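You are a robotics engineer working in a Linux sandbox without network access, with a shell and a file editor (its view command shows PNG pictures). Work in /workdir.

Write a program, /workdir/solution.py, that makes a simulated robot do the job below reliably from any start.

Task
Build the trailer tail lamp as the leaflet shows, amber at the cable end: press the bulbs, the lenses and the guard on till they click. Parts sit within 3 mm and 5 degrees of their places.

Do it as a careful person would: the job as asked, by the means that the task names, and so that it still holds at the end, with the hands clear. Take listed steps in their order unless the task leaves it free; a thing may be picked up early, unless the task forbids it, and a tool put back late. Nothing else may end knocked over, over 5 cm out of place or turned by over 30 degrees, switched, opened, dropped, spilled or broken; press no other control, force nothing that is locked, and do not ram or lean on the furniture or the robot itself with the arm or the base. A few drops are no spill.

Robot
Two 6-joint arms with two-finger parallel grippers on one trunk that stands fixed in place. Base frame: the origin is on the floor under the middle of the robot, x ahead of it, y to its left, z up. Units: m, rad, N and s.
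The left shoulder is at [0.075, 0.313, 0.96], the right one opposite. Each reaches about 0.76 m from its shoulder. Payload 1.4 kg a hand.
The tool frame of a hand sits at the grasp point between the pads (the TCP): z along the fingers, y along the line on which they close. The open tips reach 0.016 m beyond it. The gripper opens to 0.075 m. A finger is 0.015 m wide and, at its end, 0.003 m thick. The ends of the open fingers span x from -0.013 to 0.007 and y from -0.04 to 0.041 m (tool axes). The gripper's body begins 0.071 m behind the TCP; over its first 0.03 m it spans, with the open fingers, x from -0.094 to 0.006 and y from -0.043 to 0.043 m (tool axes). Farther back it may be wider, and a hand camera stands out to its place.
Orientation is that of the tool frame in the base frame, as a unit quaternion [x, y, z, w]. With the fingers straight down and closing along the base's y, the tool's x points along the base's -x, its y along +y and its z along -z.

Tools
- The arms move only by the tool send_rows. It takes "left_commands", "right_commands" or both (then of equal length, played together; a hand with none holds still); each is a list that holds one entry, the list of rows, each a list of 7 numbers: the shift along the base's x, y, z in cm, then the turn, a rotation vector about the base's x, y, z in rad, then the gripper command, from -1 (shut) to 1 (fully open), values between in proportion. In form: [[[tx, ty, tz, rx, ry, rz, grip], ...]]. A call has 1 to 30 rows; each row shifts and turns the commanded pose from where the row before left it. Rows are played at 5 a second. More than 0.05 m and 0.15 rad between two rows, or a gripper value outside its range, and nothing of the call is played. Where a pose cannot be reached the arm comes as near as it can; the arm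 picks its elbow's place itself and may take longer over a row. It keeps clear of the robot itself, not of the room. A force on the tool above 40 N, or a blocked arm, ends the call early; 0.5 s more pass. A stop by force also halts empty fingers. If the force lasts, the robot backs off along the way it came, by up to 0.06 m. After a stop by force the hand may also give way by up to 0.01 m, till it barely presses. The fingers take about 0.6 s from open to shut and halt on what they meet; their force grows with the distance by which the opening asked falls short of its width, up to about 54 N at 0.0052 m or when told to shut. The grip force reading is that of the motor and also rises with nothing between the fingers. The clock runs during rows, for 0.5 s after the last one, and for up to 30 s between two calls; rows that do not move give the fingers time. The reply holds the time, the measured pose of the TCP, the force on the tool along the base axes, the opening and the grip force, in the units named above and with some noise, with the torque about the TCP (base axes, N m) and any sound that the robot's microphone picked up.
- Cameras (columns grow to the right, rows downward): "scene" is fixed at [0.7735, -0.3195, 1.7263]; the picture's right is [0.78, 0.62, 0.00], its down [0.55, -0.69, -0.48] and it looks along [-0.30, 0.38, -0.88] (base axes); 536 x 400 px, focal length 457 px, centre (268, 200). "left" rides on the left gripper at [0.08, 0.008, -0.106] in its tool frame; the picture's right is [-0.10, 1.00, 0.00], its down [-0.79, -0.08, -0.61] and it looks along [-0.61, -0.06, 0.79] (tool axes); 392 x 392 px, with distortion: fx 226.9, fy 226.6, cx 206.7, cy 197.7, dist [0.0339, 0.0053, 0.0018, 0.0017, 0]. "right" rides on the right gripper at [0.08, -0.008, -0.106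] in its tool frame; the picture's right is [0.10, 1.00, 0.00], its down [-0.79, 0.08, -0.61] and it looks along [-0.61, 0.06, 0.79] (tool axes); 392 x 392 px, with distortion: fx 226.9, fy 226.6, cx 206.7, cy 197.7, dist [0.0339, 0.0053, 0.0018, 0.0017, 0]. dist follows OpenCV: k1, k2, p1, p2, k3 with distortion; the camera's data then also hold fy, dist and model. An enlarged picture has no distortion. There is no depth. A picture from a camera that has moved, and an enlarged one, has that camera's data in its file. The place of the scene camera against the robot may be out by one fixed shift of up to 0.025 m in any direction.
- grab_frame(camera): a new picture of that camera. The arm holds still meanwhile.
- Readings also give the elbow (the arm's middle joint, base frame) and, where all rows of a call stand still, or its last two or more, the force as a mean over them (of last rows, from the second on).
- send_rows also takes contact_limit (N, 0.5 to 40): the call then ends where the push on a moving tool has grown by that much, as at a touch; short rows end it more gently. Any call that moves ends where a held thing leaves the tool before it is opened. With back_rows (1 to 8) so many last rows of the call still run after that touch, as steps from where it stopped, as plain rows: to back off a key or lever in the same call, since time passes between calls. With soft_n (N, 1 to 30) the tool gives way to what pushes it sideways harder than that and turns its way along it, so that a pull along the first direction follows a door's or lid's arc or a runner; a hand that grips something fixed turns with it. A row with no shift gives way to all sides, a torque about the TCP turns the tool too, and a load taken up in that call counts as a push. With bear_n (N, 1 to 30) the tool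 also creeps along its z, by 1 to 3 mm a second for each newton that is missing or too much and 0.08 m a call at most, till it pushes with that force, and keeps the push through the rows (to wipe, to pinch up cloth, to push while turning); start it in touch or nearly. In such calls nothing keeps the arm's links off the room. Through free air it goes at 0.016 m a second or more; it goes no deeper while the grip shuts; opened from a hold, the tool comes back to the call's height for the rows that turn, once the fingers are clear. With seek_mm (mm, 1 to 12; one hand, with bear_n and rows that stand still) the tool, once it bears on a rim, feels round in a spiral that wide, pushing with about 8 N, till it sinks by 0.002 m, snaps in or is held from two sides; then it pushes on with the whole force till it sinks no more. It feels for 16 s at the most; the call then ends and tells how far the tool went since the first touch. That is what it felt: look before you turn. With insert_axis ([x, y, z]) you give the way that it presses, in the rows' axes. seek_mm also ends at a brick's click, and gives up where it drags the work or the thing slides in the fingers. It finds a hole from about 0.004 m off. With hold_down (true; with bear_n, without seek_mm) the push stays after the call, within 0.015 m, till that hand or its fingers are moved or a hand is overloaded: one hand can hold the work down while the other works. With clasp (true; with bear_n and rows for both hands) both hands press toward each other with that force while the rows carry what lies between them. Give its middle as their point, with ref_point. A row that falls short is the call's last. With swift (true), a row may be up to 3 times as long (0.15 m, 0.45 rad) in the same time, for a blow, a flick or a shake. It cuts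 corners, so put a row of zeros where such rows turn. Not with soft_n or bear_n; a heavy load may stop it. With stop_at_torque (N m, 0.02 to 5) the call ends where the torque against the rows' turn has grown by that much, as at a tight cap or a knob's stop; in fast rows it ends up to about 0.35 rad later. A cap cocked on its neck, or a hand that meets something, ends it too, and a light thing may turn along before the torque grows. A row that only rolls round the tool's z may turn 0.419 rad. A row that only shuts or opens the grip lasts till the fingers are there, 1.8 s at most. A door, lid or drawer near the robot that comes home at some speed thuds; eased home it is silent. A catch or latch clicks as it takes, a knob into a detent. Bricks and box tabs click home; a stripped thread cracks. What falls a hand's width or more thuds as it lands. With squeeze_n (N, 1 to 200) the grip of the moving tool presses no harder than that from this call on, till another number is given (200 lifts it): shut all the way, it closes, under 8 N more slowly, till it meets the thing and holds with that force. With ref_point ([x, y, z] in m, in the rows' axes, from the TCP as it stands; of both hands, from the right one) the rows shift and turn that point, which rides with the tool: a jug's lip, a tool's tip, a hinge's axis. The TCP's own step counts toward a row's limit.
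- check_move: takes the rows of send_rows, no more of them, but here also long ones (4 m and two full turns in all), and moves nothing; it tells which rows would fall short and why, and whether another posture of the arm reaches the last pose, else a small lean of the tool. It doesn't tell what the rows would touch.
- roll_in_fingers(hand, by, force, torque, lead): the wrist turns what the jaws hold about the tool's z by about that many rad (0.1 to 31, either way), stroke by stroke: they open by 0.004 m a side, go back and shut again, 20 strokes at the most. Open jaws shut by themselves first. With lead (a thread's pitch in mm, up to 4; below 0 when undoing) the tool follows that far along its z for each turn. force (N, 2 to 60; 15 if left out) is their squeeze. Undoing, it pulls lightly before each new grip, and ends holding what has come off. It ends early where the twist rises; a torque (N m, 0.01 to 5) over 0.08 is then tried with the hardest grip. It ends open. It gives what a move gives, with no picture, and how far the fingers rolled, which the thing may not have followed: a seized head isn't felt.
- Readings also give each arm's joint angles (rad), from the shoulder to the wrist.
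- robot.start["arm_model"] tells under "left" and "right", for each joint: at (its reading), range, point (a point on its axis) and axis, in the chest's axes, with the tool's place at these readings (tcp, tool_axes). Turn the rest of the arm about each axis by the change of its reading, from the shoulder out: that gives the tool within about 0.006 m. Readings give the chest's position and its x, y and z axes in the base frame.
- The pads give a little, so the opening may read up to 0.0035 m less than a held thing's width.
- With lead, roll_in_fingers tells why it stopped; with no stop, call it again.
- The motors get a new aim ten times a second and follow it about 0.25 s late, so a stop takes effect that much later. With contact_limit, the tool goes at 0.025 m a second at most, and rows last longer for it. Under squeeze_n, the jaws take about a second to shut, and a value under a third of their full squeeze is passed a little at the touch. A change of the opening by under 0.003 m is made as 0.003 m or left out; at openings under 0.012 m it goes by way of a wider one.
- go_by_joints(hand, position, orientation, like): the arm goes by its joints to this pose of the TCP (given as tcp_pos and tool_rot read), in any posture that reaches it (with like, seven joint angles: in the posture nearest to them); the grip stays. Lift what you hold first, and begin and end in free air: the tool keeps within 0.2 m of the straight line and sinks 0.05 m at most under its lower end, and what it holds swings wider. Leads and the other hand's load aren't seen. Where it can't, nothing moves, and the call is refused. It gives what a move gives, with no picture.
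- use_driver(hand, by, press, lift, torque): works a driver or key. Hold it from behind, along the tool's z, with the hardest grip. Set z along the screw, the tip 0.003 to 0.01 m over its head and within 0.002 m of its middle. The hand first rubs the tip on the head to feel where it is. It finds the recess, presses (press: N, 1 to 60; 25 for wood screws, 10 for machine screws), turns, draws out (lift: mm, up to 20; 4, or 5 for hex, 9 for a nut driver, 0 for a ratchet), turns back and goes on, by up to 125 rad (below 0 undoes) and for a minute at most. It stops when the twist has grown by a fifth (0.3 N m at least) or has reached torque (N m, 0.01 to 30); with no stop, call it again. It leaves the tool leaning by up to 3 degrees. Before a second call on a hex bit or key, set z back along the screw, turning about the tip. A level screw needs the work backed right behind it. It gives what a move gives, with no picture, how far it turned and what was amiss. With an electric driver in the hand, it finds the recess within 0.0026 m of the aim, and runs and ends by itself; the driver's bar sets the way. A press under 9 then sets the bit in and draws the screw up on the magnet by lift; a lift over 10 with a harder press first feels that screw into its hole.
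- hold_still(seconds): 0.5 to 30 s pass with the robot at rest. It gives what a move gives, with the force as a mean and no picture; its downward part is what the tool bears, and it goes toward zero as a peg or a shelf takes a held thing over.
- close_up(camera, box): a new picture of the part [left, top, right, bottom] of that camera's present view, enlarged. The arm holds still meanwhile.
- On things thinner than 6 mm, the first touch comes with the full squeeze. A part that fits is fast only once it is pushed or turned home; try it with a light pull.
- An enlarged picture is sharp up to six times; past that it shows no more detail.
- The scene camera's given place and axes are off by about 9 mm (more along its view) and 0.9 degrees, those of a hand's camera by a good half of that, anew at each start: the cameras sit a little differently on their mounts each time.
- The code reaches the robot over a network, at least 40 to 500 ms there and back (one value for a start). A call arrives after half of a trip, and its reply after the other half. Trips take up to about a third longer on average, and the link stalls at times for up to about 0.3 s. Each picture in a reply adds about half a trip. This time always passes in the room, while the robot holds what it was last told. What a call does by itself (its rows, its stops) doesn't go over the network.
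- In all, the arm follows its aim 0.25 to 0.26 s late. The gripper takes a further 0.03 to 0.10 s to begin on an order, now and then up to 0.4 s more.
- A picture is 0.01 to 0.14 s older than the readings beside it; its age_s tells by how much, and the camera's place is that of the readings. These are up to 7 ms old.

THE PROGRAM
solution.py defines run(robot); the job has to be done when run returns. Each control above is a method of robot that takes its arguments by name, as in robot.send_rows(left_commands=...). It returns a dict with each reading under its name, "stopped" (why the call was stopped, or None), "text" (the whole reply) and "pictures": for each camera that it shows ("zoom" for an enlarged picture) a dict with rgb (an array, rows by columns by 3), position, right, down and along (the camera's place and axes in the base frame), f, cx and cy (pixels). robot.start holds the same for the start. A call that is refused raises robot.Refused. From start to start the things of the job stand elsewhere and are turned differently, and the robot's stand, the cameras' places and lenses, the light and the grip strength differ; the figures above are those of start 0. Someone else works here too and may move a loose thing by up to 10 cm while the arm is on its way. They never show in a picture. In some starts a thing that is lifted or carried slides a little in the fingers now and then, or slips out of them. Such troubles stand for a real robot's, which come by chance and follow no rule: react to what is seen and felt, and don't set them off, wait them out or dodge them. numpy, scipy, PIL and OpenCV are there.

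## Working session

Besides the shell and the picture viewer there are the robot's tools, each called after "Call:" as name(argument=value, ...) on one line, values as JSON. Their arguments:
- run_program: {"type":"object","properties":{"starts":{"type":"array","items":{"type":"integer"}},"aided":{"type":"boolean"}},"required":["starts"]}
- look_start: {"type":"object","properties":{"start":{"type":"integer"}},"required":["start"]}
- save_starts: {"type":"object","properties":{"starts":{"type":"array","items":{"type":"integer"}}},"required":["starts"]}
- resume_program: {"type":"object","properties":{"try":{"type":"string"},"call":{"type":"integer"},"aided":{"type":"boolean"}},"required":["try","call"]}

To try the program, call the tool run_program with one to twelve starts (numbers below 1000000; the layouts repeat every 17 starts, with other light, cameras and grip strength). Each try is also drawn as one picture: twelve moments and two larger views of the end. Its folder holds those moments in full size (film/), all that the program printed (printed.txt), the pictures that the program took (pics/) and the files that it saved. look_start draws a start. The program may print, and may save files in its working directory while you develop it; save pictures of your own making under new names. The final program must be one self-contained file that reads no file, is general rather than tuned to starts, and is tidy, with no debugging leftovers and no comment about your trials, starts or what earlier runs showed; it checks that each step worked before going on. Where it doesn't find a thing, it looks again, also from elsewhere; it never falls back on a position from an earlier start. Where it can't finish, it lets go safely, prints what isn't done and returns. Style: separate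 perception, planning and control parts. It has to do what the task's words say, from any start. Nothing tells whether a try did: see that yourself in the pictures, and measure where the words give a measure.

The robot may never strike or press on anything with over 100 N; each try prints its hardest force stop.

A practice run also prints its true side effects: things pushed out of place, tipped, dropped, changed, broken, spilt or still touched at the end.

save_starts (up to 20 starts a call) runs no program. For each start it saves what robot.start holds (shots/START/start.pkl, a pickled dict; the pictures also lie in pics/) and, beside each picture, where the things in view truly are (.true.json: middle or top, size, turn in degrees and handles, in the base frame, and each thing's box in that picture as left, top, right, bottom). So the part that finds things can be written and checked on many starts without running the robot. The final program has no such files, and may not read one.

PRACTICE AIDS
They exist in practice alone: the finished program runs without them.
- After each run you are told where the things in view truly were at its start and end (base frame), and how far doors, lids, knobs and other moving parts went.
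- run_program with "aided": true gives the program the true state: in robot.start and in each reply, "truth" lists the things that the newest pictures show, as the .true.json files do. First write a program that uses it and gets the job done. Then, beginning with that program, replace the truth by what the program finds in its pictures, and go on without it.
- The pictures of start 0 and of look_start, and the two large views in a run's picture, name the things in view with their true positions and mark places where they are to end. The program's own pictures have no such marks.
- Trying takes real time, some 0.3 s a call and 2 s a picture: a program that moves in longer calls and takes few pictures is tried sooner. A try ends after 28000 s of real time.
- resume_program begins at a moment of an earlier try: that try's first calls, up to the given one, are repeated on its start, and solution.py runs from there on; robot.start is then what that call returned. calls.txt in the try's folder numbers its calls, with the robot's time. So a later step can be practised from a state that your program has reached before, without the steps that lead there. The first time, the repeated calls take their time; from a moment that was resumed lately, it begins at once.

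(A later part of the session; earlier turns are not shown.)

```bash
cd /workdir; cat src/p5a_arm.py src/p5b_scout.py
```

```text
# ======================================================================================================
# Control, 1: one arm
# ======================================================================================================

class Setback(Exception):
    """A step did not work; it may be tried again."""


@dataclass
class Load:
    part: Thing
    hold: Hold          # as the planner takes it to be
    tcp: np.ndarray     # in the part's frame, as last seen
    firm: bool          # whether the hold is good enough to fit the part
    measured: bool = False  # whether it has been seen since it last touched anything


def mosaic(robot, camera, count):
    """A camera's whole view, put together from count x count enlarged parts."""
    size = np.array(robot.start["pictures"][camera]["rgb"].shape[1::-1])
    tile = size / count + 2
    corners = [np.array(cell) / (count - 1) * (size - tile) for cell in itertools.product(range(count), repeat=2)]
    boxes = [[int(round(v)) for v in (*corner, *corner + tile)] for corner in corners]
    return stitch([robot.close_up(camera=camera, box=box)["pictures"]["zoom"] for box in boxes])


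class Arm:
    """Moves one arm to true poses, closing the loop on its readings, and takes its pictures."""
    # The joints come to rest where expected only if each has just moved one way, against its friction and its play.
    RUN_UP = 0.026      # the way down that does this for the joints that bear the weight
    SWAY = np.array([0.02, 0, 0, 0, 0.03, 0.03])     # the turns that do it for the others
    STIFFNESS = np.array([80, 80, 80, 15, 10, 10])  # of the joints, in N m per rad
    HARDEST_PUSH = 35.0

    def __init__(self, robot, side):
        self.robot, self.side = robot, side
        self.lag = np.zeros(6)      # how far the joints stay short of their command on the way down
        self.load, self.grip, self.clicks = None, 1.0, 0
        self.read(robot.start)
        self.command = forward(side, self.q)
        self.model = ArmModel(side, inverse(self.command) @ given_pose(robot.start["pictures"][side]))

    def read(self, reply):
        """Takes in a reply's readings; the joint angles are refined by the finer reading of the TCP."""
        azimuth, shoulder, _, elbow, pitch, yaw, roll = reply[self.side + "_joint angles"]
        mirror = -1 if self.side == "left" else 1
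        q = np.array([mirror * azimuth, shoulder, elbow, pitch, -mirror * (np.pi / 2 - yaw), mirror * roll])
        points, axes, tcp = skeleton(self.side, q)
        jacobian = np.r_[np.cross(axes, tcp[:3, 3] - points).T / 0.0001, axes.T / 0.0008, np.eye(6) / 0.0007]
        turn = Rotation.from_quat(reply[self.side + "_tool_rot"]).as_matrix() @ tcp[:3, :3].T
        error = np.r_[(reply[self.side + "_tcp_pos"] - tcp[:3, 3]) / 0.0001, rot_log(turn) / 0.0008, np.zeros(6)]
        self.q, self.width = q + np.linalg.lstsq(jacobian, error, rcond=None)[0], reply[self.side + "_width"]
        self.force = np.array(reply[self.side + "_contact_force"])
        self.clicks += any(word in str(reply.get("heard")) for word in ("snap", "click"))

    @property
    def tcp(self):
        return self.model.tcp(self.q)

    @property
    def load_points(self):
        return apply(inverse(self.load.tcp), self.load.part.shape.points) if self.load else NO_LOAD

    def send(self, poses, **options):
        """Plays commanded poses, given in the frame of the readings."""
        rows, last = [], self.command
        for m in poses:
            shift, turn = m[:3, 3] - last[:3, 3], rot_log(m[:3, :3] @ last[:3, :3].T)
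            parts = int(max(np.linalg.norm(shift) / 0.045, np.linalg.norm(turn) / 0.14)) + 1
            row = [float(v) for v in (*shift * 100 / parts, *turn / parts, self.grip)]
            rows += [(row, blend(last, m, (k + 1) / parts)) for k in range(parts)]
            last = m
        for first in range(0, len(rows), 30):
            batch = rows[first:first + 30]
            reply = self.robot.send_rows(**{self.side + "_commands": [[row for row, _ in batch]]}, **options)
            self.read(reply)
            if reply["stopped"] or "out of reach" in reply["text"]:
                self.command = forward(self.side, self.q)
                raise Setback(f"the {self.side} arm was stopped: {reply['stopped'] or 'out of reach'}")
            self.command = batch[-1][1]

    def drive(self, postures):
        """Goes through postures, a row for each, and gives the arm time to come to rest."""
        if not np.isfinite(postures).all():
            raise Setback(f"the {self.side} arm does not reach that far")
        poses = forward(self.side, np.clip(postures, JOINT_LOW + 0.002, JOINT_HIGH - 0.002))
        self.send([*poses, *[poses[-1]] * 3])

    def follow(self, waypoints):
        """Goes through joint waypoints, easing in and out."""
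        corners = np.array([self.q, *waypoints])
        lengths = np.r_[0, np.cumsum(joint_distance(corners[1:], corners[:-1]) + 1e-6)]
        t = np.linspace(0, 1, int(lengths[-1] / 0.1) + 3)[1:]
        marks = lengths[-1] * (0.5 * t + 0.25 * (1 - np.cos(np.pi * t)))
        path = np.array([np.interp(marks, lengths, joint) for joint in corners.T]).T
        self.drive(np.r_[path + np.outer(1 - t, self.lag) + np.outer(t, self.SWAY),
                         corners[-1] + np.outer((1, 0.7, 0.4, 0.15, 0), self.SWAY)])
        self.lag = np.clip(corners[-1] - self.q, -0.06, 0.06)

    def glide(self, tcp, *heights, step=0.004):
        """Goes from height to height on the way up from a working pose."""
        marks = [np.linspace(a, b, int(abs(b - a) / step) + 2)[1:] for a, b in zip(heights, heights[1:])]
        self.drive(self.model.joints(lifted(self.model, tcp, np.concatenate([heights[:1], *marks]))) + self.lag)

    def miss(self, tcp, points):
        """How far points that ride with the hand are from where they would be at this pose: sideways, and above."""
        errors = apply(self.tcp, points) - apply(tcp, points)
        return np.hypot(*errors.T[:2]).max(), errors[:, 2].mean()

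    def settle(self, tcp, height, points, tolerance):
        """Comes down to a height above a working pose, again and again, till the points are in their places."""
        goal = lifted(self.model, tcp, height)
        way = self.model.joints(lifted(self.model, tcp, height + self.RUN_UP * np.r_[0.5, 1, np.linspace(1, 0, 8)]))
        reach = flat_distance(goal[:3, 3], ARM_FOOT[self.side])
        way = way[-1] + (way - way[-1]) * np.interp(reach, (0.42, 0.6), (1, 2))     # friction grows with the load
        sway = np.where(way[1] - way[-1] < -0.005, -self.SWAY, self.SWAY)
        way += np.outer((0.5, 1, 1, 0.75, 0.5, 0.25, 0, 0, 0, 0), sway)
        for attempt, gain in enumerate((1.0, 0.7, 0.6, 0.5, 0.5, 0.5, 0.5, 0.5, 0.5, 0.5)):
            self.drive(way + self.lag)
            sideways, above = self.miss(goal, points)
            if max(sideways, abs(above) / 3) < tolerance * max(1, attempt / 3):
                return
            self.lag = np.clip(self.lag - gain * (self.q - way[-1]), -0.1, 0.1)
        raise Setback(f"the {self.side} hand does not come to rest where it should")

    def lower(self, tcp, start, end, points, drift=np.inf):
        """Goes down from one height to another, and on till the points are there, are borne, or drift off sideways."""
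        self.glide(tcp, start, end, step=0.003)
        goal, depth = lifted(self.model, tcp, end), end
        for _ in range(3):
            sideways, above = self.miss(goal, points)
            if above < 0.001 or sideways > drift or depth < end - 0.008:
                break
            self.glide(tcp, depth, depth - min(above, 0.005), step=0.002)
            depth -= min(above, 0.005)
        return self.miss(goal, points)

    def push(self, tcp, point):
        """Pushes straight down with a point that rides with the hand, ever harder till there is a click; then eases off.

        A command that just went deeper would also push sideways, so each joint is given its share of the force.
        """
        start, clicks, force = backward(self.side, self.command), self.clicks, np.zeros(3)
        joints, axes, read = skeleton(self.side, self.q)
        shares = np.cross(axes, apply(read, point) - joints) / self.STIFFNESS[:, None]
        while self.clicks == clicks and np.linalg.norm(self.force) < self.HARDEST_PUSH and force[2] > -40:
            drift = apply(self.tcp, point) - apply(tcp, point)
            if drift[2] < -0.012 or np.hypot(*drift[:2]) > 0.007:
                break
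            force -= np.r_[np.clip(400 * drift[:2], -1, 1), 2.5]
            self.drive([start + shares @ force])
        self.drive(start + np.outer(np.linspace(1, 0, 6), shares @ force))

    def relax(self):
        """Takes the command back to where the arm is."""
        self.drive([self.q + self.lag])

    def open(self, width):
        self.grip = float(np.clip(2 * width / FULL_OPENING - 1, -1, 1))
        self.send([self.command])

    def shut(self, squeeze):
        self.grip = -1.0
        self.send([self.command], squeeze_n=squeeze)

    def as_view(self, picture):
        blinds = [solid.placed(inverse(self.model.mount)) for solid in hand_solids(self.width)]
        return View(picture, self.model, self.q, blinds)

    def view(self):
        return self.as_view(self.robot.grab_frame(camera=self.side)["pictures"][self.side])

    def fine_view(self):
        return self.as_view(mosaic(self.robot, self.side, 2))

    def close_view(self, centre, radius):
        """An enlarged picture that holds a ball about centre."""
        whole = self.as_view(self.robot.start["pictures"][self.side])
        half = np.clip(radius * whole.scale(centre), whole.size[1] / 12, whole.size[1] / 2)
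        middle = np.clip(whole.project(centre), half, whole.size - half)
        box = [int(round(v)) for v in (*middle - half, *middle + half)]
        return self.as_view(self.robot.close_up(camera=self.side, box=box)["pictures"]["zoom"])


# ======================================================================================================
# Control, 2: getting about, and looking
# ======================================================================================================

class Scout:
    """Takes one arm at a time about the bench, and keeps track of what stands where."""
    MOST_LOOKS = 14

    def __init__(self, robot):
        self.robot, self.bench = robot, Bench()
        self.arms = {side: Arm(robot, side) for side in SIDES}
        self.planner = Planner(self.bench, {side: arm.model for side, arm in self.arms.items()})
        self.lookouts = []      # the places from which the bench has been searched
        self.overlooked = None  # the housing's pose, if it has just been found anew

    def travel(self, arm, goal):
        """Takes an arm to a posture, with the other one parked."""
        for other in self.arms.values():
            if other is not arm:
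                self.park(other)
        self.move(arm, goal)

    def park(self, arm):
        if joint_distance(arm.q, PARKED[arm.side]) > 0.15:
            self.move(arm, PARKED[arm.side])

    def move(self, arm, goal):
        waypoints = [goal]
        if self.bench.housing:
            waypoints = route(self.planner.relief(), arm.model, arm.q, goal, arm.width, arm.load_points)
        if waypoints is None:
            raise Setback(f"there is no free way for the {arm.side} arm")
        arm.follow(waypoints)

    def robot_solids(self, but=None):
        foot = (but or self.arms["left"]).model.foot
        return [solid.placed(foot) for solid in TRUNK] + [solid for arm in self.arms.values() if arm is not but
                                                          for solid in arm_solids(arm.model, arm.q)]

    def survey(self):
        """Finds the housing, and whatever else the scene camera shows."""
        for arm in self.arms.values():
            self.park(arm)
        view = View(mosaic(self.robot, "scene", 3))
        fit = find_housing(view, (0.45, 0), 0.55)
        if fit is None:
            return self.sweep_for_housing()
        self.bench.move_housing(fit.pose)
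        view.locate(self.bench.housing.pose @ inverse(fit.pose) @ view.pose)
        self.bench.search(view, self.bench.housing.middle, 0.62, self.robot_solids())

    def sweep_for_housing(self):
        """Looks for the housing with each hand in turn, high above the bench."""
        for azimuth, arm in itertools.product((0.0, -0.6, 0.6), self.arms.values()):
            self.travel(arm, np.r_[azimuth, PARKED[arm.side][1:]])
            fit = find_housing(arm.fine_view(), ARM_FOOT[arm.side] + rot_z(azimuth) @ (0.4, 0, 0), 0.35)
            if fit:
                return self.bench.move_housing(fit.pose)
        raise Setback("the housing was not found")

    def overlook_housing(self, arm):
        """Finds the housing anew, from high above it: the view and the fit."""
        housing, used = self.bench.housing, []
        points = apply(housing.pose, [(x, 0, 0.02) for x in np.linspace(-0.2, 0.16, 7)])
        for _ in range(3):
            choice = self.planner.viewpoint(points, np.array([1, 1, 1, 2, 1, 1, 1]), [arm.side], used)
            if choice:
                self.travel(arm, choice[1])
                view = arm.fine_view()
                fit = find_housing(view, housing.middle, 0.2, self.bench.mounted(), [housing.pose])
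                if fit:
                    return view, fit
                used.append(view.eye)
        raise Setback(f"the {arm.side} hand does not see the housing")

    def calibrate(self, arm):
        """Learns where an arm's hand and camera truly are, from pictures of the housing."""
        model, bench = arm.model, self.bench
        others = [other.model for other in self.arms.values() if other is not arm]
        model.forget()
        model.share_trunk(others[0])
        view, fit = self.overlook_housing(arm)
        if gap(fit.pose, bench.housing.pose)[0] > 0.07:
            bench.move_housing(fit.pose)
        housing = bench.housing.pose
        model.learn(view.q, housing, view.from_world @ fit.pose, fit.covariance)
        for q in self.planner.sighting_postures(arm.side, arm.q, 10):
            self.travel(arm, q)
            view = arm.view()
            fit = best_fit(view, HOUSING, housing @ pose(rot_z(np.linspace(-0.08, 0.08, 5))), 0.03,
                           [0.02] * 3 + [0.08] * 3, bench.solids(but=[bench.housing]))
            if fit.support > 0.5:
                model.learn(view.q, housing, view.from_world @ fit.pose, fit.covariance)
        if model.agreeing() < 7:
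            raise Setback(f"the {arm.side} hand's pictures of the housing disagree")
        model.ready = True
        if not others[0].ready:
            others[0].share_trunk(model)

    def hunt(self, shapes):
        """Looks about with the hands' cameras till nothing of these shapes is missing, or there is no more hope."""
        for count in range(self.MOST_LOOKS):
            missing = [shape for shape, _ in self.bench.missing() if shape in shapes and (shape is not LEAFLET or count < 3)]
            if not missing:
                break
            chances = self.planner.chances(dict.fromkeys(missing))
            choice = self.planner.viewpoint(SEARCH_GRID, chances, used=self.lookouts[-8:])
            if choice:
                side, q, middle = choice
                arm = self.arms[side]
                if not arm.model.ready:
                    self.calibrate(arm)
                self.travel(arm, q)
                view = arm.fine_view()
                self.bench.search(view, middle, 0.35, self.robot_solids(but=arm))
                self.lookouts.append(view.eye)
            self.bench.looks += 0.2 * (chances > 0.5 * chances.max())

    def look_at_housing(self, arm):
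        """The housing's pose as this hand sees it from where it is; None if it had to go and find it anew.

        If it has just been found anew and is still not made out from here, that find has to do.
        """
        bench = self.bench
        solids = bench.solids(but=[bench.housing])
        if arm.load:
            solids += Thing(arm.load.part.shape, arm.tcp @ inverse(arm.load.tcp)).solids
        fit = best_fit(arm.view(), HOUSING, [bench.housing.pose], 0.012, [0.005] * 3 + [0.02] * 3, solids)
        seen = fit.pose if fit.support > 0.45 else self.overlooked
        self.overlooked = self.overlook_housing(arm)[1].pose if seen is None else None
        bench.move_housing(self.overlooked if seen is None else seen)
        return seen

    def look_at(self, arm, part, reach=0.018):
        """A part's pose and colour as this hand sees them, near where it is known to be; None if it is not there."""
        view = arm.close_view(part.middle, 1.2 * part.shape.size + reach)
        swing = 0.08 if part.shape is GUARD else 0.6 * np.hypot(*part.pose[:2, 2])
        starts = pose(rot_z(np.unique(np.linspace(-swing, swing, 7))) @ part.pose[:3, :3], part.pose[:3, 3])
        spread = (0.008, 0.008, min(0.0025, 3 * part.shape.height_doubt), 0.01, 0.01, 0.1)
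        fit = best_fit(view, part.shape, starts, reach, spread, self.bench.solids(but=[part]), 0.0007, 0.04)
        if fit.quality < 0.55 and fit.support < 0.6:
            return None
        return Thing(part.shape, fit.pose, colour_of(view, part.shape, fit.pose))

    def look_in_hand(self, arm):
        """Measures how the load sits between the fingers. Once that is known, only a plain change counts."""
        load, tcp, solids = arm.load, arm.tcp, self.bench.solids()
        shape, expected = load.part.shape, tcp @ inverse(load.tcp)
        view = arm.close_view(apply(expected, shape.middle), 1.2 * shape.size + 0.008)
        fit = best_fit(view, shape, [expected], 0, [0.0015] * 3 + [0.03] * 3, solids, 0.0007)
        if fit.support < 0.8:
            starts = tcp @ pose(rot_y(np.linspace(-0.3, 0.3, 5))) @ inverse(load.tcp)
            slid = best_fit(view, shape, starts, 0.008, [0.003] * 3 + [0.06] * 3, solids, 0.0007, 0.1)
            fit = slid if slid.support > fit.support + 0.12 else fit
        changed = fit.support > 0.65 and outline_shift(view, shape, fit.pose, expected, solids) > 0.0005
        if changed or fit.support > 0.5 and not load.measured:
            load.tcp, load.measured = inverse(fit.pose) @ tcp, True
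        if np.greater(gap(load.tcp, load.hold.tcp), (0.005, 0.15)).any():
            load.hold = Hold(load.tcp, load.hold.width, load.hold.opening)
```

```bash
cd /workdir; cat src/p4a_room.py src/p4b_planner.py
```

```text
# ======================================================================================================
# Planning, 1: room for the hand
# ======================================================================================================

TALLEST_PART = 0.062
RISE = 0.055    # the hand comes and goes straight up and down by this much, and looks from there


class Relief:
    """The height of whatever stands on the bench, on a grid."""
    STEP, CORNER, CELLS = 0.002, np.array([0.0, -1.0]), np.array([550, 1000])

    def __init__(self, solids):
        self.maps = {0: np.full(self.CELLS[::-1], BENCH_Z, np.float32)}
        for solid in solids:
            cells = self.cells(solid.points)
            low, high = cells.min(0), cells.max(0) + 1
            covered = cv2.fillConvexPoly(np.zeros((high - low)[::-1], np.uint8), cv2.convexHull(cells - low), 1)
            rows, columns = np.nonzero(covered)
            places = (np.c_[columns, rows] + low) * self.STEP + self.CORNER
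            roof = solid.planes[solid.planes[:, 2] > 0.05]
            top = (-(places @ roof[:, :2].T + roof[:, 3]) / roof[:, 2]).min(1)
            np.maximum.at(self.maps[0], (rows + low[1], columns + low[0]), top)

    def cells(self, points):
        return np.clip((points[..., :2] - self.CORNER) / self.STEP + 0.5, 0, self.CELLS - 1).astype(np.int32)

    def headroom(self, points, margin):
        """How far the lowest of each set of points is above all that stands within margin of it."""
        steps = round(margin / self.STEP)
        if steps not in self.maps:
            square = cv2.dilate(self.maps[0], np.ones((3, 3), np.uint8), iterations=(steps + 1) // 2)
            self.maps[steps] = cv2.dilate(square, cv2.getStructuringElement(cv2.MORPH_CROSS, (3, 3)), iterations=steps // 2)
        cells = self.cells(points)
        return (points[..., 2] - self.maps[steps][cells[..., 1], cells[..., 0]]).min(-1)


def finger_points(width, depths):
    """Points on the edges of both fingers, in the tool frame, for each of a stack of openings."""
    z, back, thick = FINGER[::-1].T
    half = np.asarray(width)[..., None, None] / 2
    edges = np.array([(x, side * y, depth, side) for depth in depths for side in (-1, 1)
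                      for x in np.linspace(np.interp(depth, z, back), FINGER_FRONT, 3)
                      for y in (-0.005 if depth > 0 else 0, np.interp(depth, z, thick))])
    return edges[:, :3] + half * edges[:, 3:] * (0, 1, 0)


def finger_ends(tcp, width):
    return apply(tcp, finger_points(width, (0.016, 0.008, 0, -0.01, -0.02, -0.03)))


BODY_POINTS = np.array([*itertools.product(np.linspace(-0.098, 0.007, 5), np.linspace(-0.047, 0.047, 4), [-0.064]),
                        *PALM.points, (0.03, 0, -0.116), (0.055, 0, -0.116),
                        *((x, y, z) for x, z in ((0.091, -0.1), (0.107, -0.12), (0.087, -0.135)) for y in (-0.021, 0, 0.021))])


def hand_body(tcp, width):
    return np.concatenate([apply(tcp, BODY_POINTS), apply(tcp, finger_points(width, (-0.041, -0.054)))], -2)


def arm_headroom(relief, model, q, margin):
    """The headroom of the forearm and of the wrist's motors, taken as balls."""
    joints, axes, _ = skeleton(model.side, q + model.offsets(q))
    balls = np.stack([joints[..., 2:4, :].mean(-2), joints[..., 3, :], joints[..., 4, :],
                      joints[..., 4, :] - 0.07 * axes[..., 4, :]], -2)
    return relief.headroom(apply(model.foot, balls), 0.044 + margin) - 0.048


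def trunk_room(model, q, width):
    """How much more than needed the hand is off the robot's trunk: as the robot reckons it, and truly."""
    rooms = []
    for tcp, needed in ((forward(model.side, q), 0.026), (forward(model.side, q + model.offsets(q)), 0.01)):
        points = np.concatenate([hand_body(tcp, width), apply(tcp, finger_points(width, (0.016, -0.01)))], -2)
        rooms += [solid.distance(points).min(-1) - needed for solid in TRUNK]
    return np.min(rooms, axis=0)


def lifted(model, tcp, height):
    """The pose this high on the way up from a working pose. Close to the trunk, that way bends away from it."""
    slant = np.interp((inverse(model.foot) @ tcp)[..., 0, 3], (0.205, 0.23), (0.8, 0))
    return shifted(tcp, np.multiply.outer(height, UP) + np.multiply.outer(slant * np.maximum(0, height - 0.012), (1, 0, 0)))


def working_cost(relief, model, tcp, width):
    """How awkward each of a stack of working poses is; infinite if the hand does not fit or reach."""
    midway = lifted(model, tcp, 0.025)
    q, raised = model.joints(tcp), model.joints(lifted(model, tcp, RISE))
    room = np.minimum(joint_room(q), joint_room(raised) + 0.02)
    swerve = np.abs((midway - tcp)[:, 0, 3] * tcp[:, 0, 1])
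    cost = np.where((room > 0.04) & (swerve < 0.006), 2 * np.maximum(0, 1 - room / 0.35) ** 2 + 200 * swerve, np.inf)
    left = np.nonzero(cost < np.inf)[0]
    ends, body = finger_ends(tcp[left], width[left]), hand_body(tcp[left], width[left])
    tightness, clear = np.full(len(left), np.inf), np.arange(len(left))
    for margin, price in ((0.002, 2.5), (0.004, 1.0), (0.006, 0.4), (0.01, 0.0)):
        clear = clear[(relief.headroom(ends[clear], margin) > 0.002) & (relief.headroom(body[clear], 2 * margin) > 1.5 * margin)]
        tightness[clear] = price
    cost[left] += tightness
    left = left[tightness < np.inf]
    room = np.min([*(trunk_room(model, each, width[left]) for each in (q[left], model.joints(midway[left]), raised[left])),
                   arm_headroom(relief, model, q[left], 0.012) - 0.005], axis=0)
    fits = (room > 0) & (relief.headroom(finger_ends(midway[left], width[left]), 0.002) > 0.002)
    cost[left] += np.where(fits, np.maximum(0, 1 - room / 0.015), np.inf)
    return cost


def travel_room(relief, model, q, width, load, margin=0.02):
    """The headroom at each of a stack of postures: over the relief, and also over any part that it may lack."""
    tcp = model.tcp(q)
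    points = np.concatenate([hand_body(tcp, width), apply(tcp, np.r_[finger_points(width, (0.016, -0.01)), load])], -2)
    room = np.minimum(relief.headroom(points, margin), arm_headroom(relief, model, q, margin))
    return room, np.minimum(room, points[..., 2].min(-1) - BENCH_Z - TALLEST_PART)


def joint_distance(a, b):
    return np.abs((a - b) * (1.6, 1.4, 1.2, 1, 1, 0.8)).max(-1)


def ladder(model, q, width):
    """Postures that lead away from q: straight up as far as that goes, then drawn in. Also how many are straight."""
    raised = model.joints(lifted(model, model.tcp(q), np.arange(0.02, 0.15, 0.02)))
    fine = (joint_room(raised) > 0.015) & (trunk_room(model, np.nan_to_num(raised), width) > 0)
    rungs = np.r_[[q], raised[np.cumprod(fine) > 0]]
    drawn_in = np.r_[q[0], PARKED[model.side][1:]]
    return np.r_[rungs, np.linspace(rungs[-1], drawn_in, 4)[1:]], len(rungs)


def route(relief, model, start, goal, width, load):
    """Joint waypoints from start to goal that keep well above the relief; None if there are none.

    load: the points of what is held, in the tool frame.
    """
    def price(a, b):
        q = np.moveaxis(np.linspace(*np.broadcast_arrays(a, b), 20), 0, -2)
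        room, safe_room = np.min(travel_room(relief, model, q, width, load), axis=-1)
        tightest = np.minimum(room, trunk_room(model, q, width).min(-1))
        return joint_distance(a, b) + 150 * np.maximum(0, 0.025 - safe_room) + 2000 * np.maximum(0, -tightest)

    ladders = []
    for end in (start, goal):
        rungs, straight = ladder(model, end, width)
        steps = np.r_[joint_distance(rungs[:straight - 1], rungs[1:straight]), price(rungs[straight - 1:-1], rungs[straight:])]
        ladders.append((rungs, np.r_[0, np.cumsum(steps)]))
    (up, up_price), (down, down_price) = ladders
    total = up_price[:, None] + price(up[:, None], down[None]) + down_price
    i, j = np.unravel_index(total.argmin(), total.shape)
    return [*up[1:i + 1], *down[j::-1]] if total[i, j] < 25 else None


def viewpoints(relief, model, point, distances):
    """Postures from which the hand's camera has a point in the free part of its picture."""
    rots = hand_rot(circle(24)[:, None], np.linspace(-0.4, 0.8, 7)).reshape(-1, 3, 3)
    eyes = point - np.multiply.outer(distances, turned(rots @ model.mount[:3, :3], unit(np.array([0, -0.35, 1]))))
    q = model.joints(pose(rots, eyes - turned(rots, model.mount[:3, 3]))).reshape(-1, 6)
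    q = q[joint_room(q) > 0.1]
    return q[(travel_room(relief, model, q, FULL_OPENING, NO_LOAD, 0.04)[1] > 0.04) & (trunk_room(model, q, FULL_OPENING) > 0.015)]


def clearness(camera, points, solids):
    """How well a hand's camera sees each point, from 0 to 1. The hand itself fills the lower part of its picture."""
    x, y, z = apply(inverse(camera), points).T
    inside = np.clip(np.min([0.75 * z - np.abs(x), 0.78 * z + y, -0.08 * z - y], axis=0) / 0.03, 0, 1)
    for solid in solids:
        inside[solid.hides(points, camera[:3, 3])] = 0
    return inside * np.minimum(1, 0.36 * (camera[2, 3] - points[:, 2]) / (x * x + y * y + z * z)) ** 2



# ======================================================================================================
# Planning, 2: how each part is held, and how it gets to its seat
# ======================================================================================================

@dataclass(frozen=True, eq=False)
class Hold:
    tcp: np.ndarray     # in the part's frame
    width: float        # of the part between the pads
    opening: float      # of the jaws, as they come and go
    cost: float = 0.0


def hold(span, height, tilt, along, depth, cost=0.0, lean=np.eye(3)):
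    """The hold in which the part's axis, at this height, lies at (along, 0, depth) in the tool frame."""
    tcp = pose(lean @ hand_rot(0, np.radians(tilt)), UP * height) @ pose(at=(-along, 0, -depth))
    return Hold(tcp, *span, cost + min(0.6, 0.2 * ((tilt - 15) / 30) ** 2))


def tip_middle(tilt):
    """Where across the pads to take a thing, so that a leaning hand's lower corner does not reach far below it."""
    return np.interp(tilt, (-30, 0, 30), (-0.007, -0.002, 0.002))


def presses(top, lean=np.eye(3)):
    return [hold((0, 0), top, tilt, 0.005 if tilt < 10 else 0.0065, 0.016, 0.015 * tilt, lean) for tilt in (8, 18, 30, 42)]


def around_cap(globe_hold, slack):
    """A hold on a bulb's globe, widened and centred so that the fingers also pass by its cap."""
    cap = np.concatenate([ring(np.interp(z, *np.transpose(Bulb.CAP)[::-1]), z, 16)[:, :3]
                          for z in np.linspace(Bulb.FOOT, Bulb.NECK, 12)])
    x, y, z = apply(inverse(globe_hold.tcp), cap).T
    beside = (z < FINGER[0, 0]) & (x < FINGER_FRONT) & (x > np.interp(-z, -FINGER[:, 0], FINGER[:, 1]))
    low, high = y[beside].min(initial=-Bulb.RADIUS), y[beside].max(initial=Bulb.RADIUS)
    return Hold(globe_hold.tcp @ pose(at=(0, (low + high) / 2, 0)), high - low, high - low + slack,
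                globe_hold.cost + min(1.5, 150 * (high - low - 2 * Bulb.RADIUS)))


def bulb_holds():
    """Holds on the globe. The steep ones take a lying bulb at one lean of the hand and stand it up at the other."""
    holds = [hold((0.024, 0.034), 0, tilt, -0.004 if tilt > 0 else 0, 0.011, 0.03 * abs(skew) + 0.4 * (tilt < -20),
                  rot_x(np.radians(skew)))
             for tilt in (-35, -31, -27, -12, 0, 15, 30, 45, 50, 55, 62) for skew in (-22, -11, 0, 11, 22)]
    return [each for each in holds if around_cap(each, 0).width < 0.028]


def lying_bulb_holds():
    """Holds for a bulb that lies in a tight place: askew or from end to end, at the pads' edge, with little slack."""
    for tilt, along in itertools.product((-30, -20, -10, 5, 25, 45), (-0.008, -0.003, 0.003)):
        sine, cosine = np.sin(np.radians(tilt)), np.cos(np.radians(tilt))
        depth = FINGER[0, 0] - (0.0085 - max((FINGER_FRONT - along) * sine, (FINGER[0, 1] - along) * sine)) / cosine
        for azimuth, (slack, price) in itertools.product(circle(32), ((0.01, 0), (0.006, 0.8))) if depth < 0.0135 else ():
            cost = price + 0.5 * (along != -0.003) + 1.7 * abs(np.sin(azimuth))
            yield around_cap(hold((0, 0), 0, tilt, along, depth, cost, rot_y(Bulb.LEAN) @ rot_z(azimuth)), slack)


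ACROSS = rot_z(np.pi / 2)
TILTS = (-35, -28, -20, -10, 0, 12, 22, 32, 42, 50, 56)
SIDEWAYS = (-150, -135, -120, -90, -65, 65, 90, 120, 135, 150, 180)
# The guard is taken by its middle crossbar, with the fingers midway between its rails.
GUARD_HOLDS = ((-10, -0.0066, 0.0105), (0, -0.006, 0.0095), (10, -0.004, 0.011), (20, -0.0024, 0.012),
               (30, -0.001, 0.012), (40, 0.001, 0.0115), (50, 0.0033, 0.01), (58, 0.0045, 0.0078))
# A lens at the end of the arm's reach is taken by the very tips, short of its middle.
FAR_LENS_HOLDS = [hold((0.054, 0.07), *place) for place in (
    (0.036, 59, -0.004, 0.008, 0.5), (0.041, 61, -0.005, 0.01, 1), (0.0475, 64, -0.0065, 0.013, 2),
    (0.0475, 64, -0.008, 0.0165, 3), (0.0475, 64, -0.0095, 0.02, 4), (0.0475, 64, -0.011, 0.023, 5))]


@dataclass(frozen=True, eq=False)
class Method:
    """How a kind of part is fitted. Heights are those of its origin in the housing's frame."""
    seat: float
    release: float      # where it is let go
    entry: float        # where it is lined up, just clear of its seat's rim
    squeeze: float
    holds: list
    spare_holds: list   # only good for laying it down elsewhere
    presses: list       # the shut fingers on its top
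    turns: np.ndarray   # about its own axis, that make no difference


METHODS = {
    REFLECTOR: Method(0.018, 0.029, 0.039, 20, [hold((0.046, 0.059), 0.0185, tilt, tip_middle(tilt), 0.01) for tilt in TILTS],
                      [hold((0.046, 0.059), 0.011, tilt, -0.002, 0.01) for tilt in SIDEWAYS], [], circle(72)),
    BULB: Method(0.046, 0.054, 0.065, 15, bulb_holds(), list(lying_bulb_holds()), presses(Bulb.RADIUS), circle(72)),
    LENS: Method(0.022, 0.025, 0.045, 25,
                 [hold((0.056, 0.07), 0.026, tilt, tip_middle(tilt) / 2, 0.007) for tilt in TILTS] + FAR_LENS_HOLDS[:1],
                 [hold((0.056, 0.07), 0.02, tilt, -0.002, 0.007) for tilt in SIDEWAYS] + FAR_LENS_HOLDS[1:],
                 presses(Lens.HEIGHT), circle(72)),
    GUARD: Method(0.018, 0.02, 0.038, 40, [hold((0.006, 0.024), 0.057, *place, lean=ACROSS) for place in GUARD_HOLDS],
                  [], presses(Guard.HEIGHT, ACROSS), circle(2))}


@dataclass
class Move:
    """A way for one arm to meet a part: the part's pose, turned about its own axis to suit, and the hold."""
    cost: float
    side: str
    part: np.ndarray
    hold: Hold

    @property
    def tcp(self):
        return self.part @ self.hold.tcp


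def cheapest(moves):
    return min((move for move in moves if move.cost < np.inf), key=lambda move: move.cost, default=None)


class Planner:
    RELAY = 2.5     # the cost of setting a part down and taking it anew

    def __init__(self, bench, models):
        self.bench, self.models = bench, models
        self.failures = []      # hand poses that did not work

    def relief(self, but=()):
        return Relief(self.bench.solids(but) + ([] if self.bench.stock(LEAFLET) else self.leaflet_room()))

    def behind_housing(self):
        """The housing's frame, turned so that y runs away from the robot."""
        housing = self.bench.housing.pose
        return housing @ pose(rot_z(0 if housing[:2, 1] @ housing[:2, 3] > 0 else np.pi))

    def leaflet_room(self):
        """The places behind the housing in which the leaflet may stand, for as long as it has not been seen."""
        places = self.behind_housing() @ pose(at=[(x, y, 0) for x in (-0.2, 0, 0.2) for y in (0.15, 0.25)])
        seen = np.reshape([thing.middle for thing in self.bench.loose], (-1, 3))
        return [LEAFLET.solids[0].placed(m) for m in places if (LEAFLET.solids[0].distance(apply(inverse(m), seen)) > 0.04).all()]

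    def options(self, side, relief, method, holds, poses):
        """For each pose of a part (all lying alike) and each hold: the least cost, and the part's pose turned to suit."""
        turns = pose(rot_z(method.turns))
        grips = turns @ np.array([each.tcp for each in holds])[:, None]
        widths = np.array([each.opening for each in holds])
        first = poses[0] @ grips
        lowest = apply(first, finger_points(widths[:, None], (0.016,)))[..., 2].min(-1)
        h, t = np.nonzero((lowest > BENCH_Z + 0.002) & (first[..., 2, 2] < -0.3) & (np.abs(first[..., 2, 1]) < 0.45))
        table = np.full((len(poses), *grips.shape[:2]), np.inf)
        for row, m in zip(table, poses):
            tcp = m @ grips[h, t]
            row[h, t] = working_cost(relief, self.models[side], tcp, widths[h]) + 2 * np.abs(tcp[:, 2, 1])
            for failed_side, failed in self.failures:
                distance, angle = gap(tcp, failed)
                row[h, t] += (failed_side == side) * (distance < 0.04) * np.maximum(0, 1.2 - 2 * angle)
        unready = 0.0 if self.models[side].ready else 3.0
        return table.min(2) + unready, poses[:, None] @ turns[table.argmin(2)]

    def transfers(self, relief, method, poses, seat):
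        """For each arm, pose of the part and hold: the cost of taking it and putting it straight on its seat."""
        costs = {}
        for side in SIDES:
            put = self.options(side, relief, method, method.holds, seat[None])[0][0]
            useful = np.nonzero(put < np.inf)[0]
            costs[side] = np.full((len(poses), len(put)), np.inf)
            if len(useful):
                holds = [method.holds[k] for k in useful]
                costs[side][:, useful] = (self.options(side, relief, method, holds, poses)[0]
                                          + put[useful] + [each.cost for each in holds])
        return costs

    def free_spots(self, relief, count=14):
        """Free places among the things, spread evenly, from the one nearest to the housing on."""
        centre = self.bench.housing.pose[:3, 3]
        hull = ConvexHull([centre[:2], *self.bench.ground], qhull_options="QJ").equations
        points = centre + np.array([*itertools.product(*[np.arange(-0.45, 0.45, 0.02)] * 2, [0.0])])
        points = points[((points[:, :2] @ hull[:, :2].T + hull[:, 2]).max(1) < -0.01)
                        & (relief.headroom(points[:, None], 0.06) > -0.001)]
        away = np.linalg.norm(points - centre, axis=1)
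        spots = []
        while len(points) and len(spots) < count:
            spots.append(points[away.argmin()])
            apart = np.linalg.norm(points - spots[-1], axis=1) > 0.08
            points, away = points[apart], away[apart]
        return spots

    def relays(self, relief, part, seat):
        """Ways to lay a part down, as stacks of poses that lie alike, each with the cost of going on to its seat."""
        method, spots = METHODS[part.shape], self.free_spots(relief)
        if part.shape is BULB:
            ways = [BULB.rests[1::2]]
        else:
            ways = [part.shape.rests] + ([part.shape.falls[1][::3]] if part.pose[2, 2] < -0.5 else [])
        for rests in ways if spots and part.shape is not GUARD else []:
            poses = (pose(at=spots)[:, None] @ np.array(rests)).reshape(-1, 4, 4)
            onward = np.min([costs.min(1) for costs in self.transfers(relief, method, poses, seat).values()], axis=0)
            onward += self.RELAY + 2 * gap(poses, seat)[0]
            if (onward < np.inf).any():
                yield poses[onward < np.inf], onward[onward < np.inf]

    def fetch(self, parts, seat):
        """The part that is easiest to bring to a seat, and the move that takes it; None if there is none."""
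        method, choices = METHODS[parts[0].shape], []
        reliefs = [self.relief(but=[part]) for part in parts]
        for part, relief in zip(parts, reliefs):
            for side, costs in self.transfers(relief, method, part.pose[None], seat).items():
                choices.append((costs.min(), part, relief, side, method.holds[costs.argmin()]))
        if min(choice[0] for choice in choices) > self.RELAY + 2:
            relays = list(self.relays(self.relief(), parts[0], seat))
            for (part, relief), side in itertools.product(zip(parts, reliefs), SIDES):
                holds = method.holds + method.spare_holds
                take = self.options(side, relief, method, holds, part.pose[None])[0][0] + [each.cost for each in holds]
                easiest = [k for k in np.argsort(take)[:8] if take[k] < np.inf]
                holds = [holds[k] for k in easiest]
                for poses, onward in relays if holds else []:
                    costs = (self.options(side, relief, method, holds, poses)[0] + onward[:, None]).min(0) + take[easiest]
                    choices.append((costs.min(), part, relief, side, holds[costs.argmin()]))
        cost, part, relief, side, chosen = min(choices, key=lambda choice: choice[0])
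        if cost == np.inf:
            return None
        turned_part = self.options(side, relief, method, [chosen], part.pose[None])[1][0, 0]
        return part, Move(cost, side, turned_part, chosen)

    def put(self, side, part, held, seat):
        """The move that puts a held part on its seat. If need be, the fingers may come to touch what is round it."""
        costs, poses = self.options(side, self.relief(), METHODS[part.shape], [held], shifted(seat, np.outer((0, 0.0035), UP)))
        costs = costs[:, 0] + (0, 1.5)
        return Move(costs.min(), side, pose(poses[costs.argmin(), 0, :3, :3], seat[:3, 3]), held)

    def lay_down(self, side, part, held, seat):
        """The move that lays a held part where it is best taken anew; None if there is none."""
        method, relief, moves = METHODS[part.shape], self.relief(), []
        for poses, onward in self.relays(relief, part, seat):
            costs, turned_poses = self.options(side, relief, method, [held], poses)
            costs = costs[:, 0] + onward
            moves.append(Move(costs.min(), side, turned_poses[costs.argmin(), 0], held))
        return cheapest(moves)

    def set_aside(self, side, part, held):
        """The move that lets a held part go just over the bench, as nearly at rest as the hold allows; None if there is none."""
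        relief, points = self.relief(), part.shape.points
        poses = pose(hand_rot(circle(36)[:, None], np.radians(TILTS)).reshape(-1, 3, 3) @ held.tcp[:3, :3].T)
        lowest = apply(poses, points)[..., 2].min(1)
        drop = np.maximum(0, lowest + 0.003 - finger_ends(poses @ held.tcp, held.opening)[..., 2].min(1))
        lean = np.abs(np.arccos(np.clip(poses[:, 2, 2], -1, 1)) - np.arccos(part.shape.rests[-1][2, 2]))
        moves = []
        for spot in [part.pose[:3, 3], *self.free_spots(relief)]:
            placed = shifted(poses, (*spot[:2], BENCH_Z) + np.outer(drop - lowest, UP))
            costs = working_cost(relief, self.models[side], placed @ held.tcp, np.full(len(poses), held.opening))
            for margin, price in ((0.004, np.inf), (0.012, 2), (0.03, 2)):
                costs[relief.headroom(apply(placed, points), margin) < -0.001] += price
            costs += 10 * lean + 300 * drop
            moves.append(Move(costs.min(), side, placed[costs.argmin()], held))
        return cheapest(moves)

    def press(self, part):
        """The move that sets shut fingers on a part's top; None if there is none."""
        method, relief, moves = METHODS[part.shape], self.relief(but=[part]), []
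        for side in SIDES:
            costs, poses = self.options(side, relief, method, method.presses, part.pose[None])
            moves += [Move(cost + each.cost, side, m, each) for cost, m, each in zip(costs[0], poses[0], method.presses)]
        return cheapest(moves)

    def chances(self, shapes):
        """How likely it is that a missing thing of one of these shapes is at each point of the search grid."""
        bench, chances = self.bench, 0
        for shape in shapes:
            hints, spread = [thing.middle for thing in bench.lost if thing.shape is shape], 0.07
            if not hints and shape in (LEAFLET, GUARD, BLOCK, BULB):
                hints = [apply(self.behind_housing(), (0, {LEAFLET: 0.25, GUARD: 0.11}.get(shape, -0.11), 0))]
                spread = 0.1
            elif not hints:
                hints, spread = [thing.middle for thing in [bench.housing, *bench.stock(shape)]], 0.13
            prior = np.exp(-np.linalg.norm(SEARCH_GRID[:, None] - hints, axis=2).min(1) / spread)
            chances = chances + prior / prior.sum()
        free = Relief(bench.solids(but=bench.stock(GUARD))).headroom(SEARCH_GRID[:, None], 0.01) > -0.03
        return chances * free * 0.1 ** bench.looks

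    def viewpoint(self, points, weights, sides=SIDES, used=()):
        """The arm and the posture that see most of some weighted points, unlike the camera places already used.

        Also the middle of what is looked at. None if there is no such posture.
        """
        near = np.linalg.norm(points[:, None] - points, axis=2) < 0.11
        near = near[(near @ weights).argmax()]
        middle, relief, choices = np.average(points[near], 0, weights[near]), self.relief(), []
        for side in sides:
            model = self.models[side]
            for q in viewpoints(relief, model, middle, np.array([0.26, 0.32, 0.38, 0.45])):
                camera = model.camera(q)
                worth = weights @ clearness(camera, points, [solid.placed(model.foot) for solid in TRUNK[:1]])
                worth *= 0.5 ** sum(np.linalg.norm(camera[:3, 3] - eye) < 0.1 for eye in used)
                choices.append((worth * (1 if model.ready else 0.2), side, q))
        return (*max(choices, key=lambda choice: choice[0])[1:], middle) if choices else None

    def sighting_postures(self, side, start, count):
        """Postures, as unlike as can be, from which the housing is seen; in the order of a short tour from start."""
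        relief, model = self.relief(), self.models[side]
        points = apply(self.bench.housing.pose, [(x, 0, 0.03) for x in (-0.07, 0, 0.07)])
        pool = np.concatenate([viewpoints(relief, model, point, np.array([0.2, 0.24, 0.28])) for point in points])
        chosen = [start]
        for _ in range(min(count, len(pool))):
            apart = np.linalg.norm((pool[:, None] - chosen) * (1.5, 1.2, 1, 1, 1, 0.7), axis=2).min(1)
            chosen.append(pool[apart.argmax()])
        tour = [chosen.pop(0)]
        while chosen:
            tour.append(chosen.pop(np.linalg.norm(np.array(chosen) - tour[-1], axis=1).argmin()))
        return tour[1:]
```

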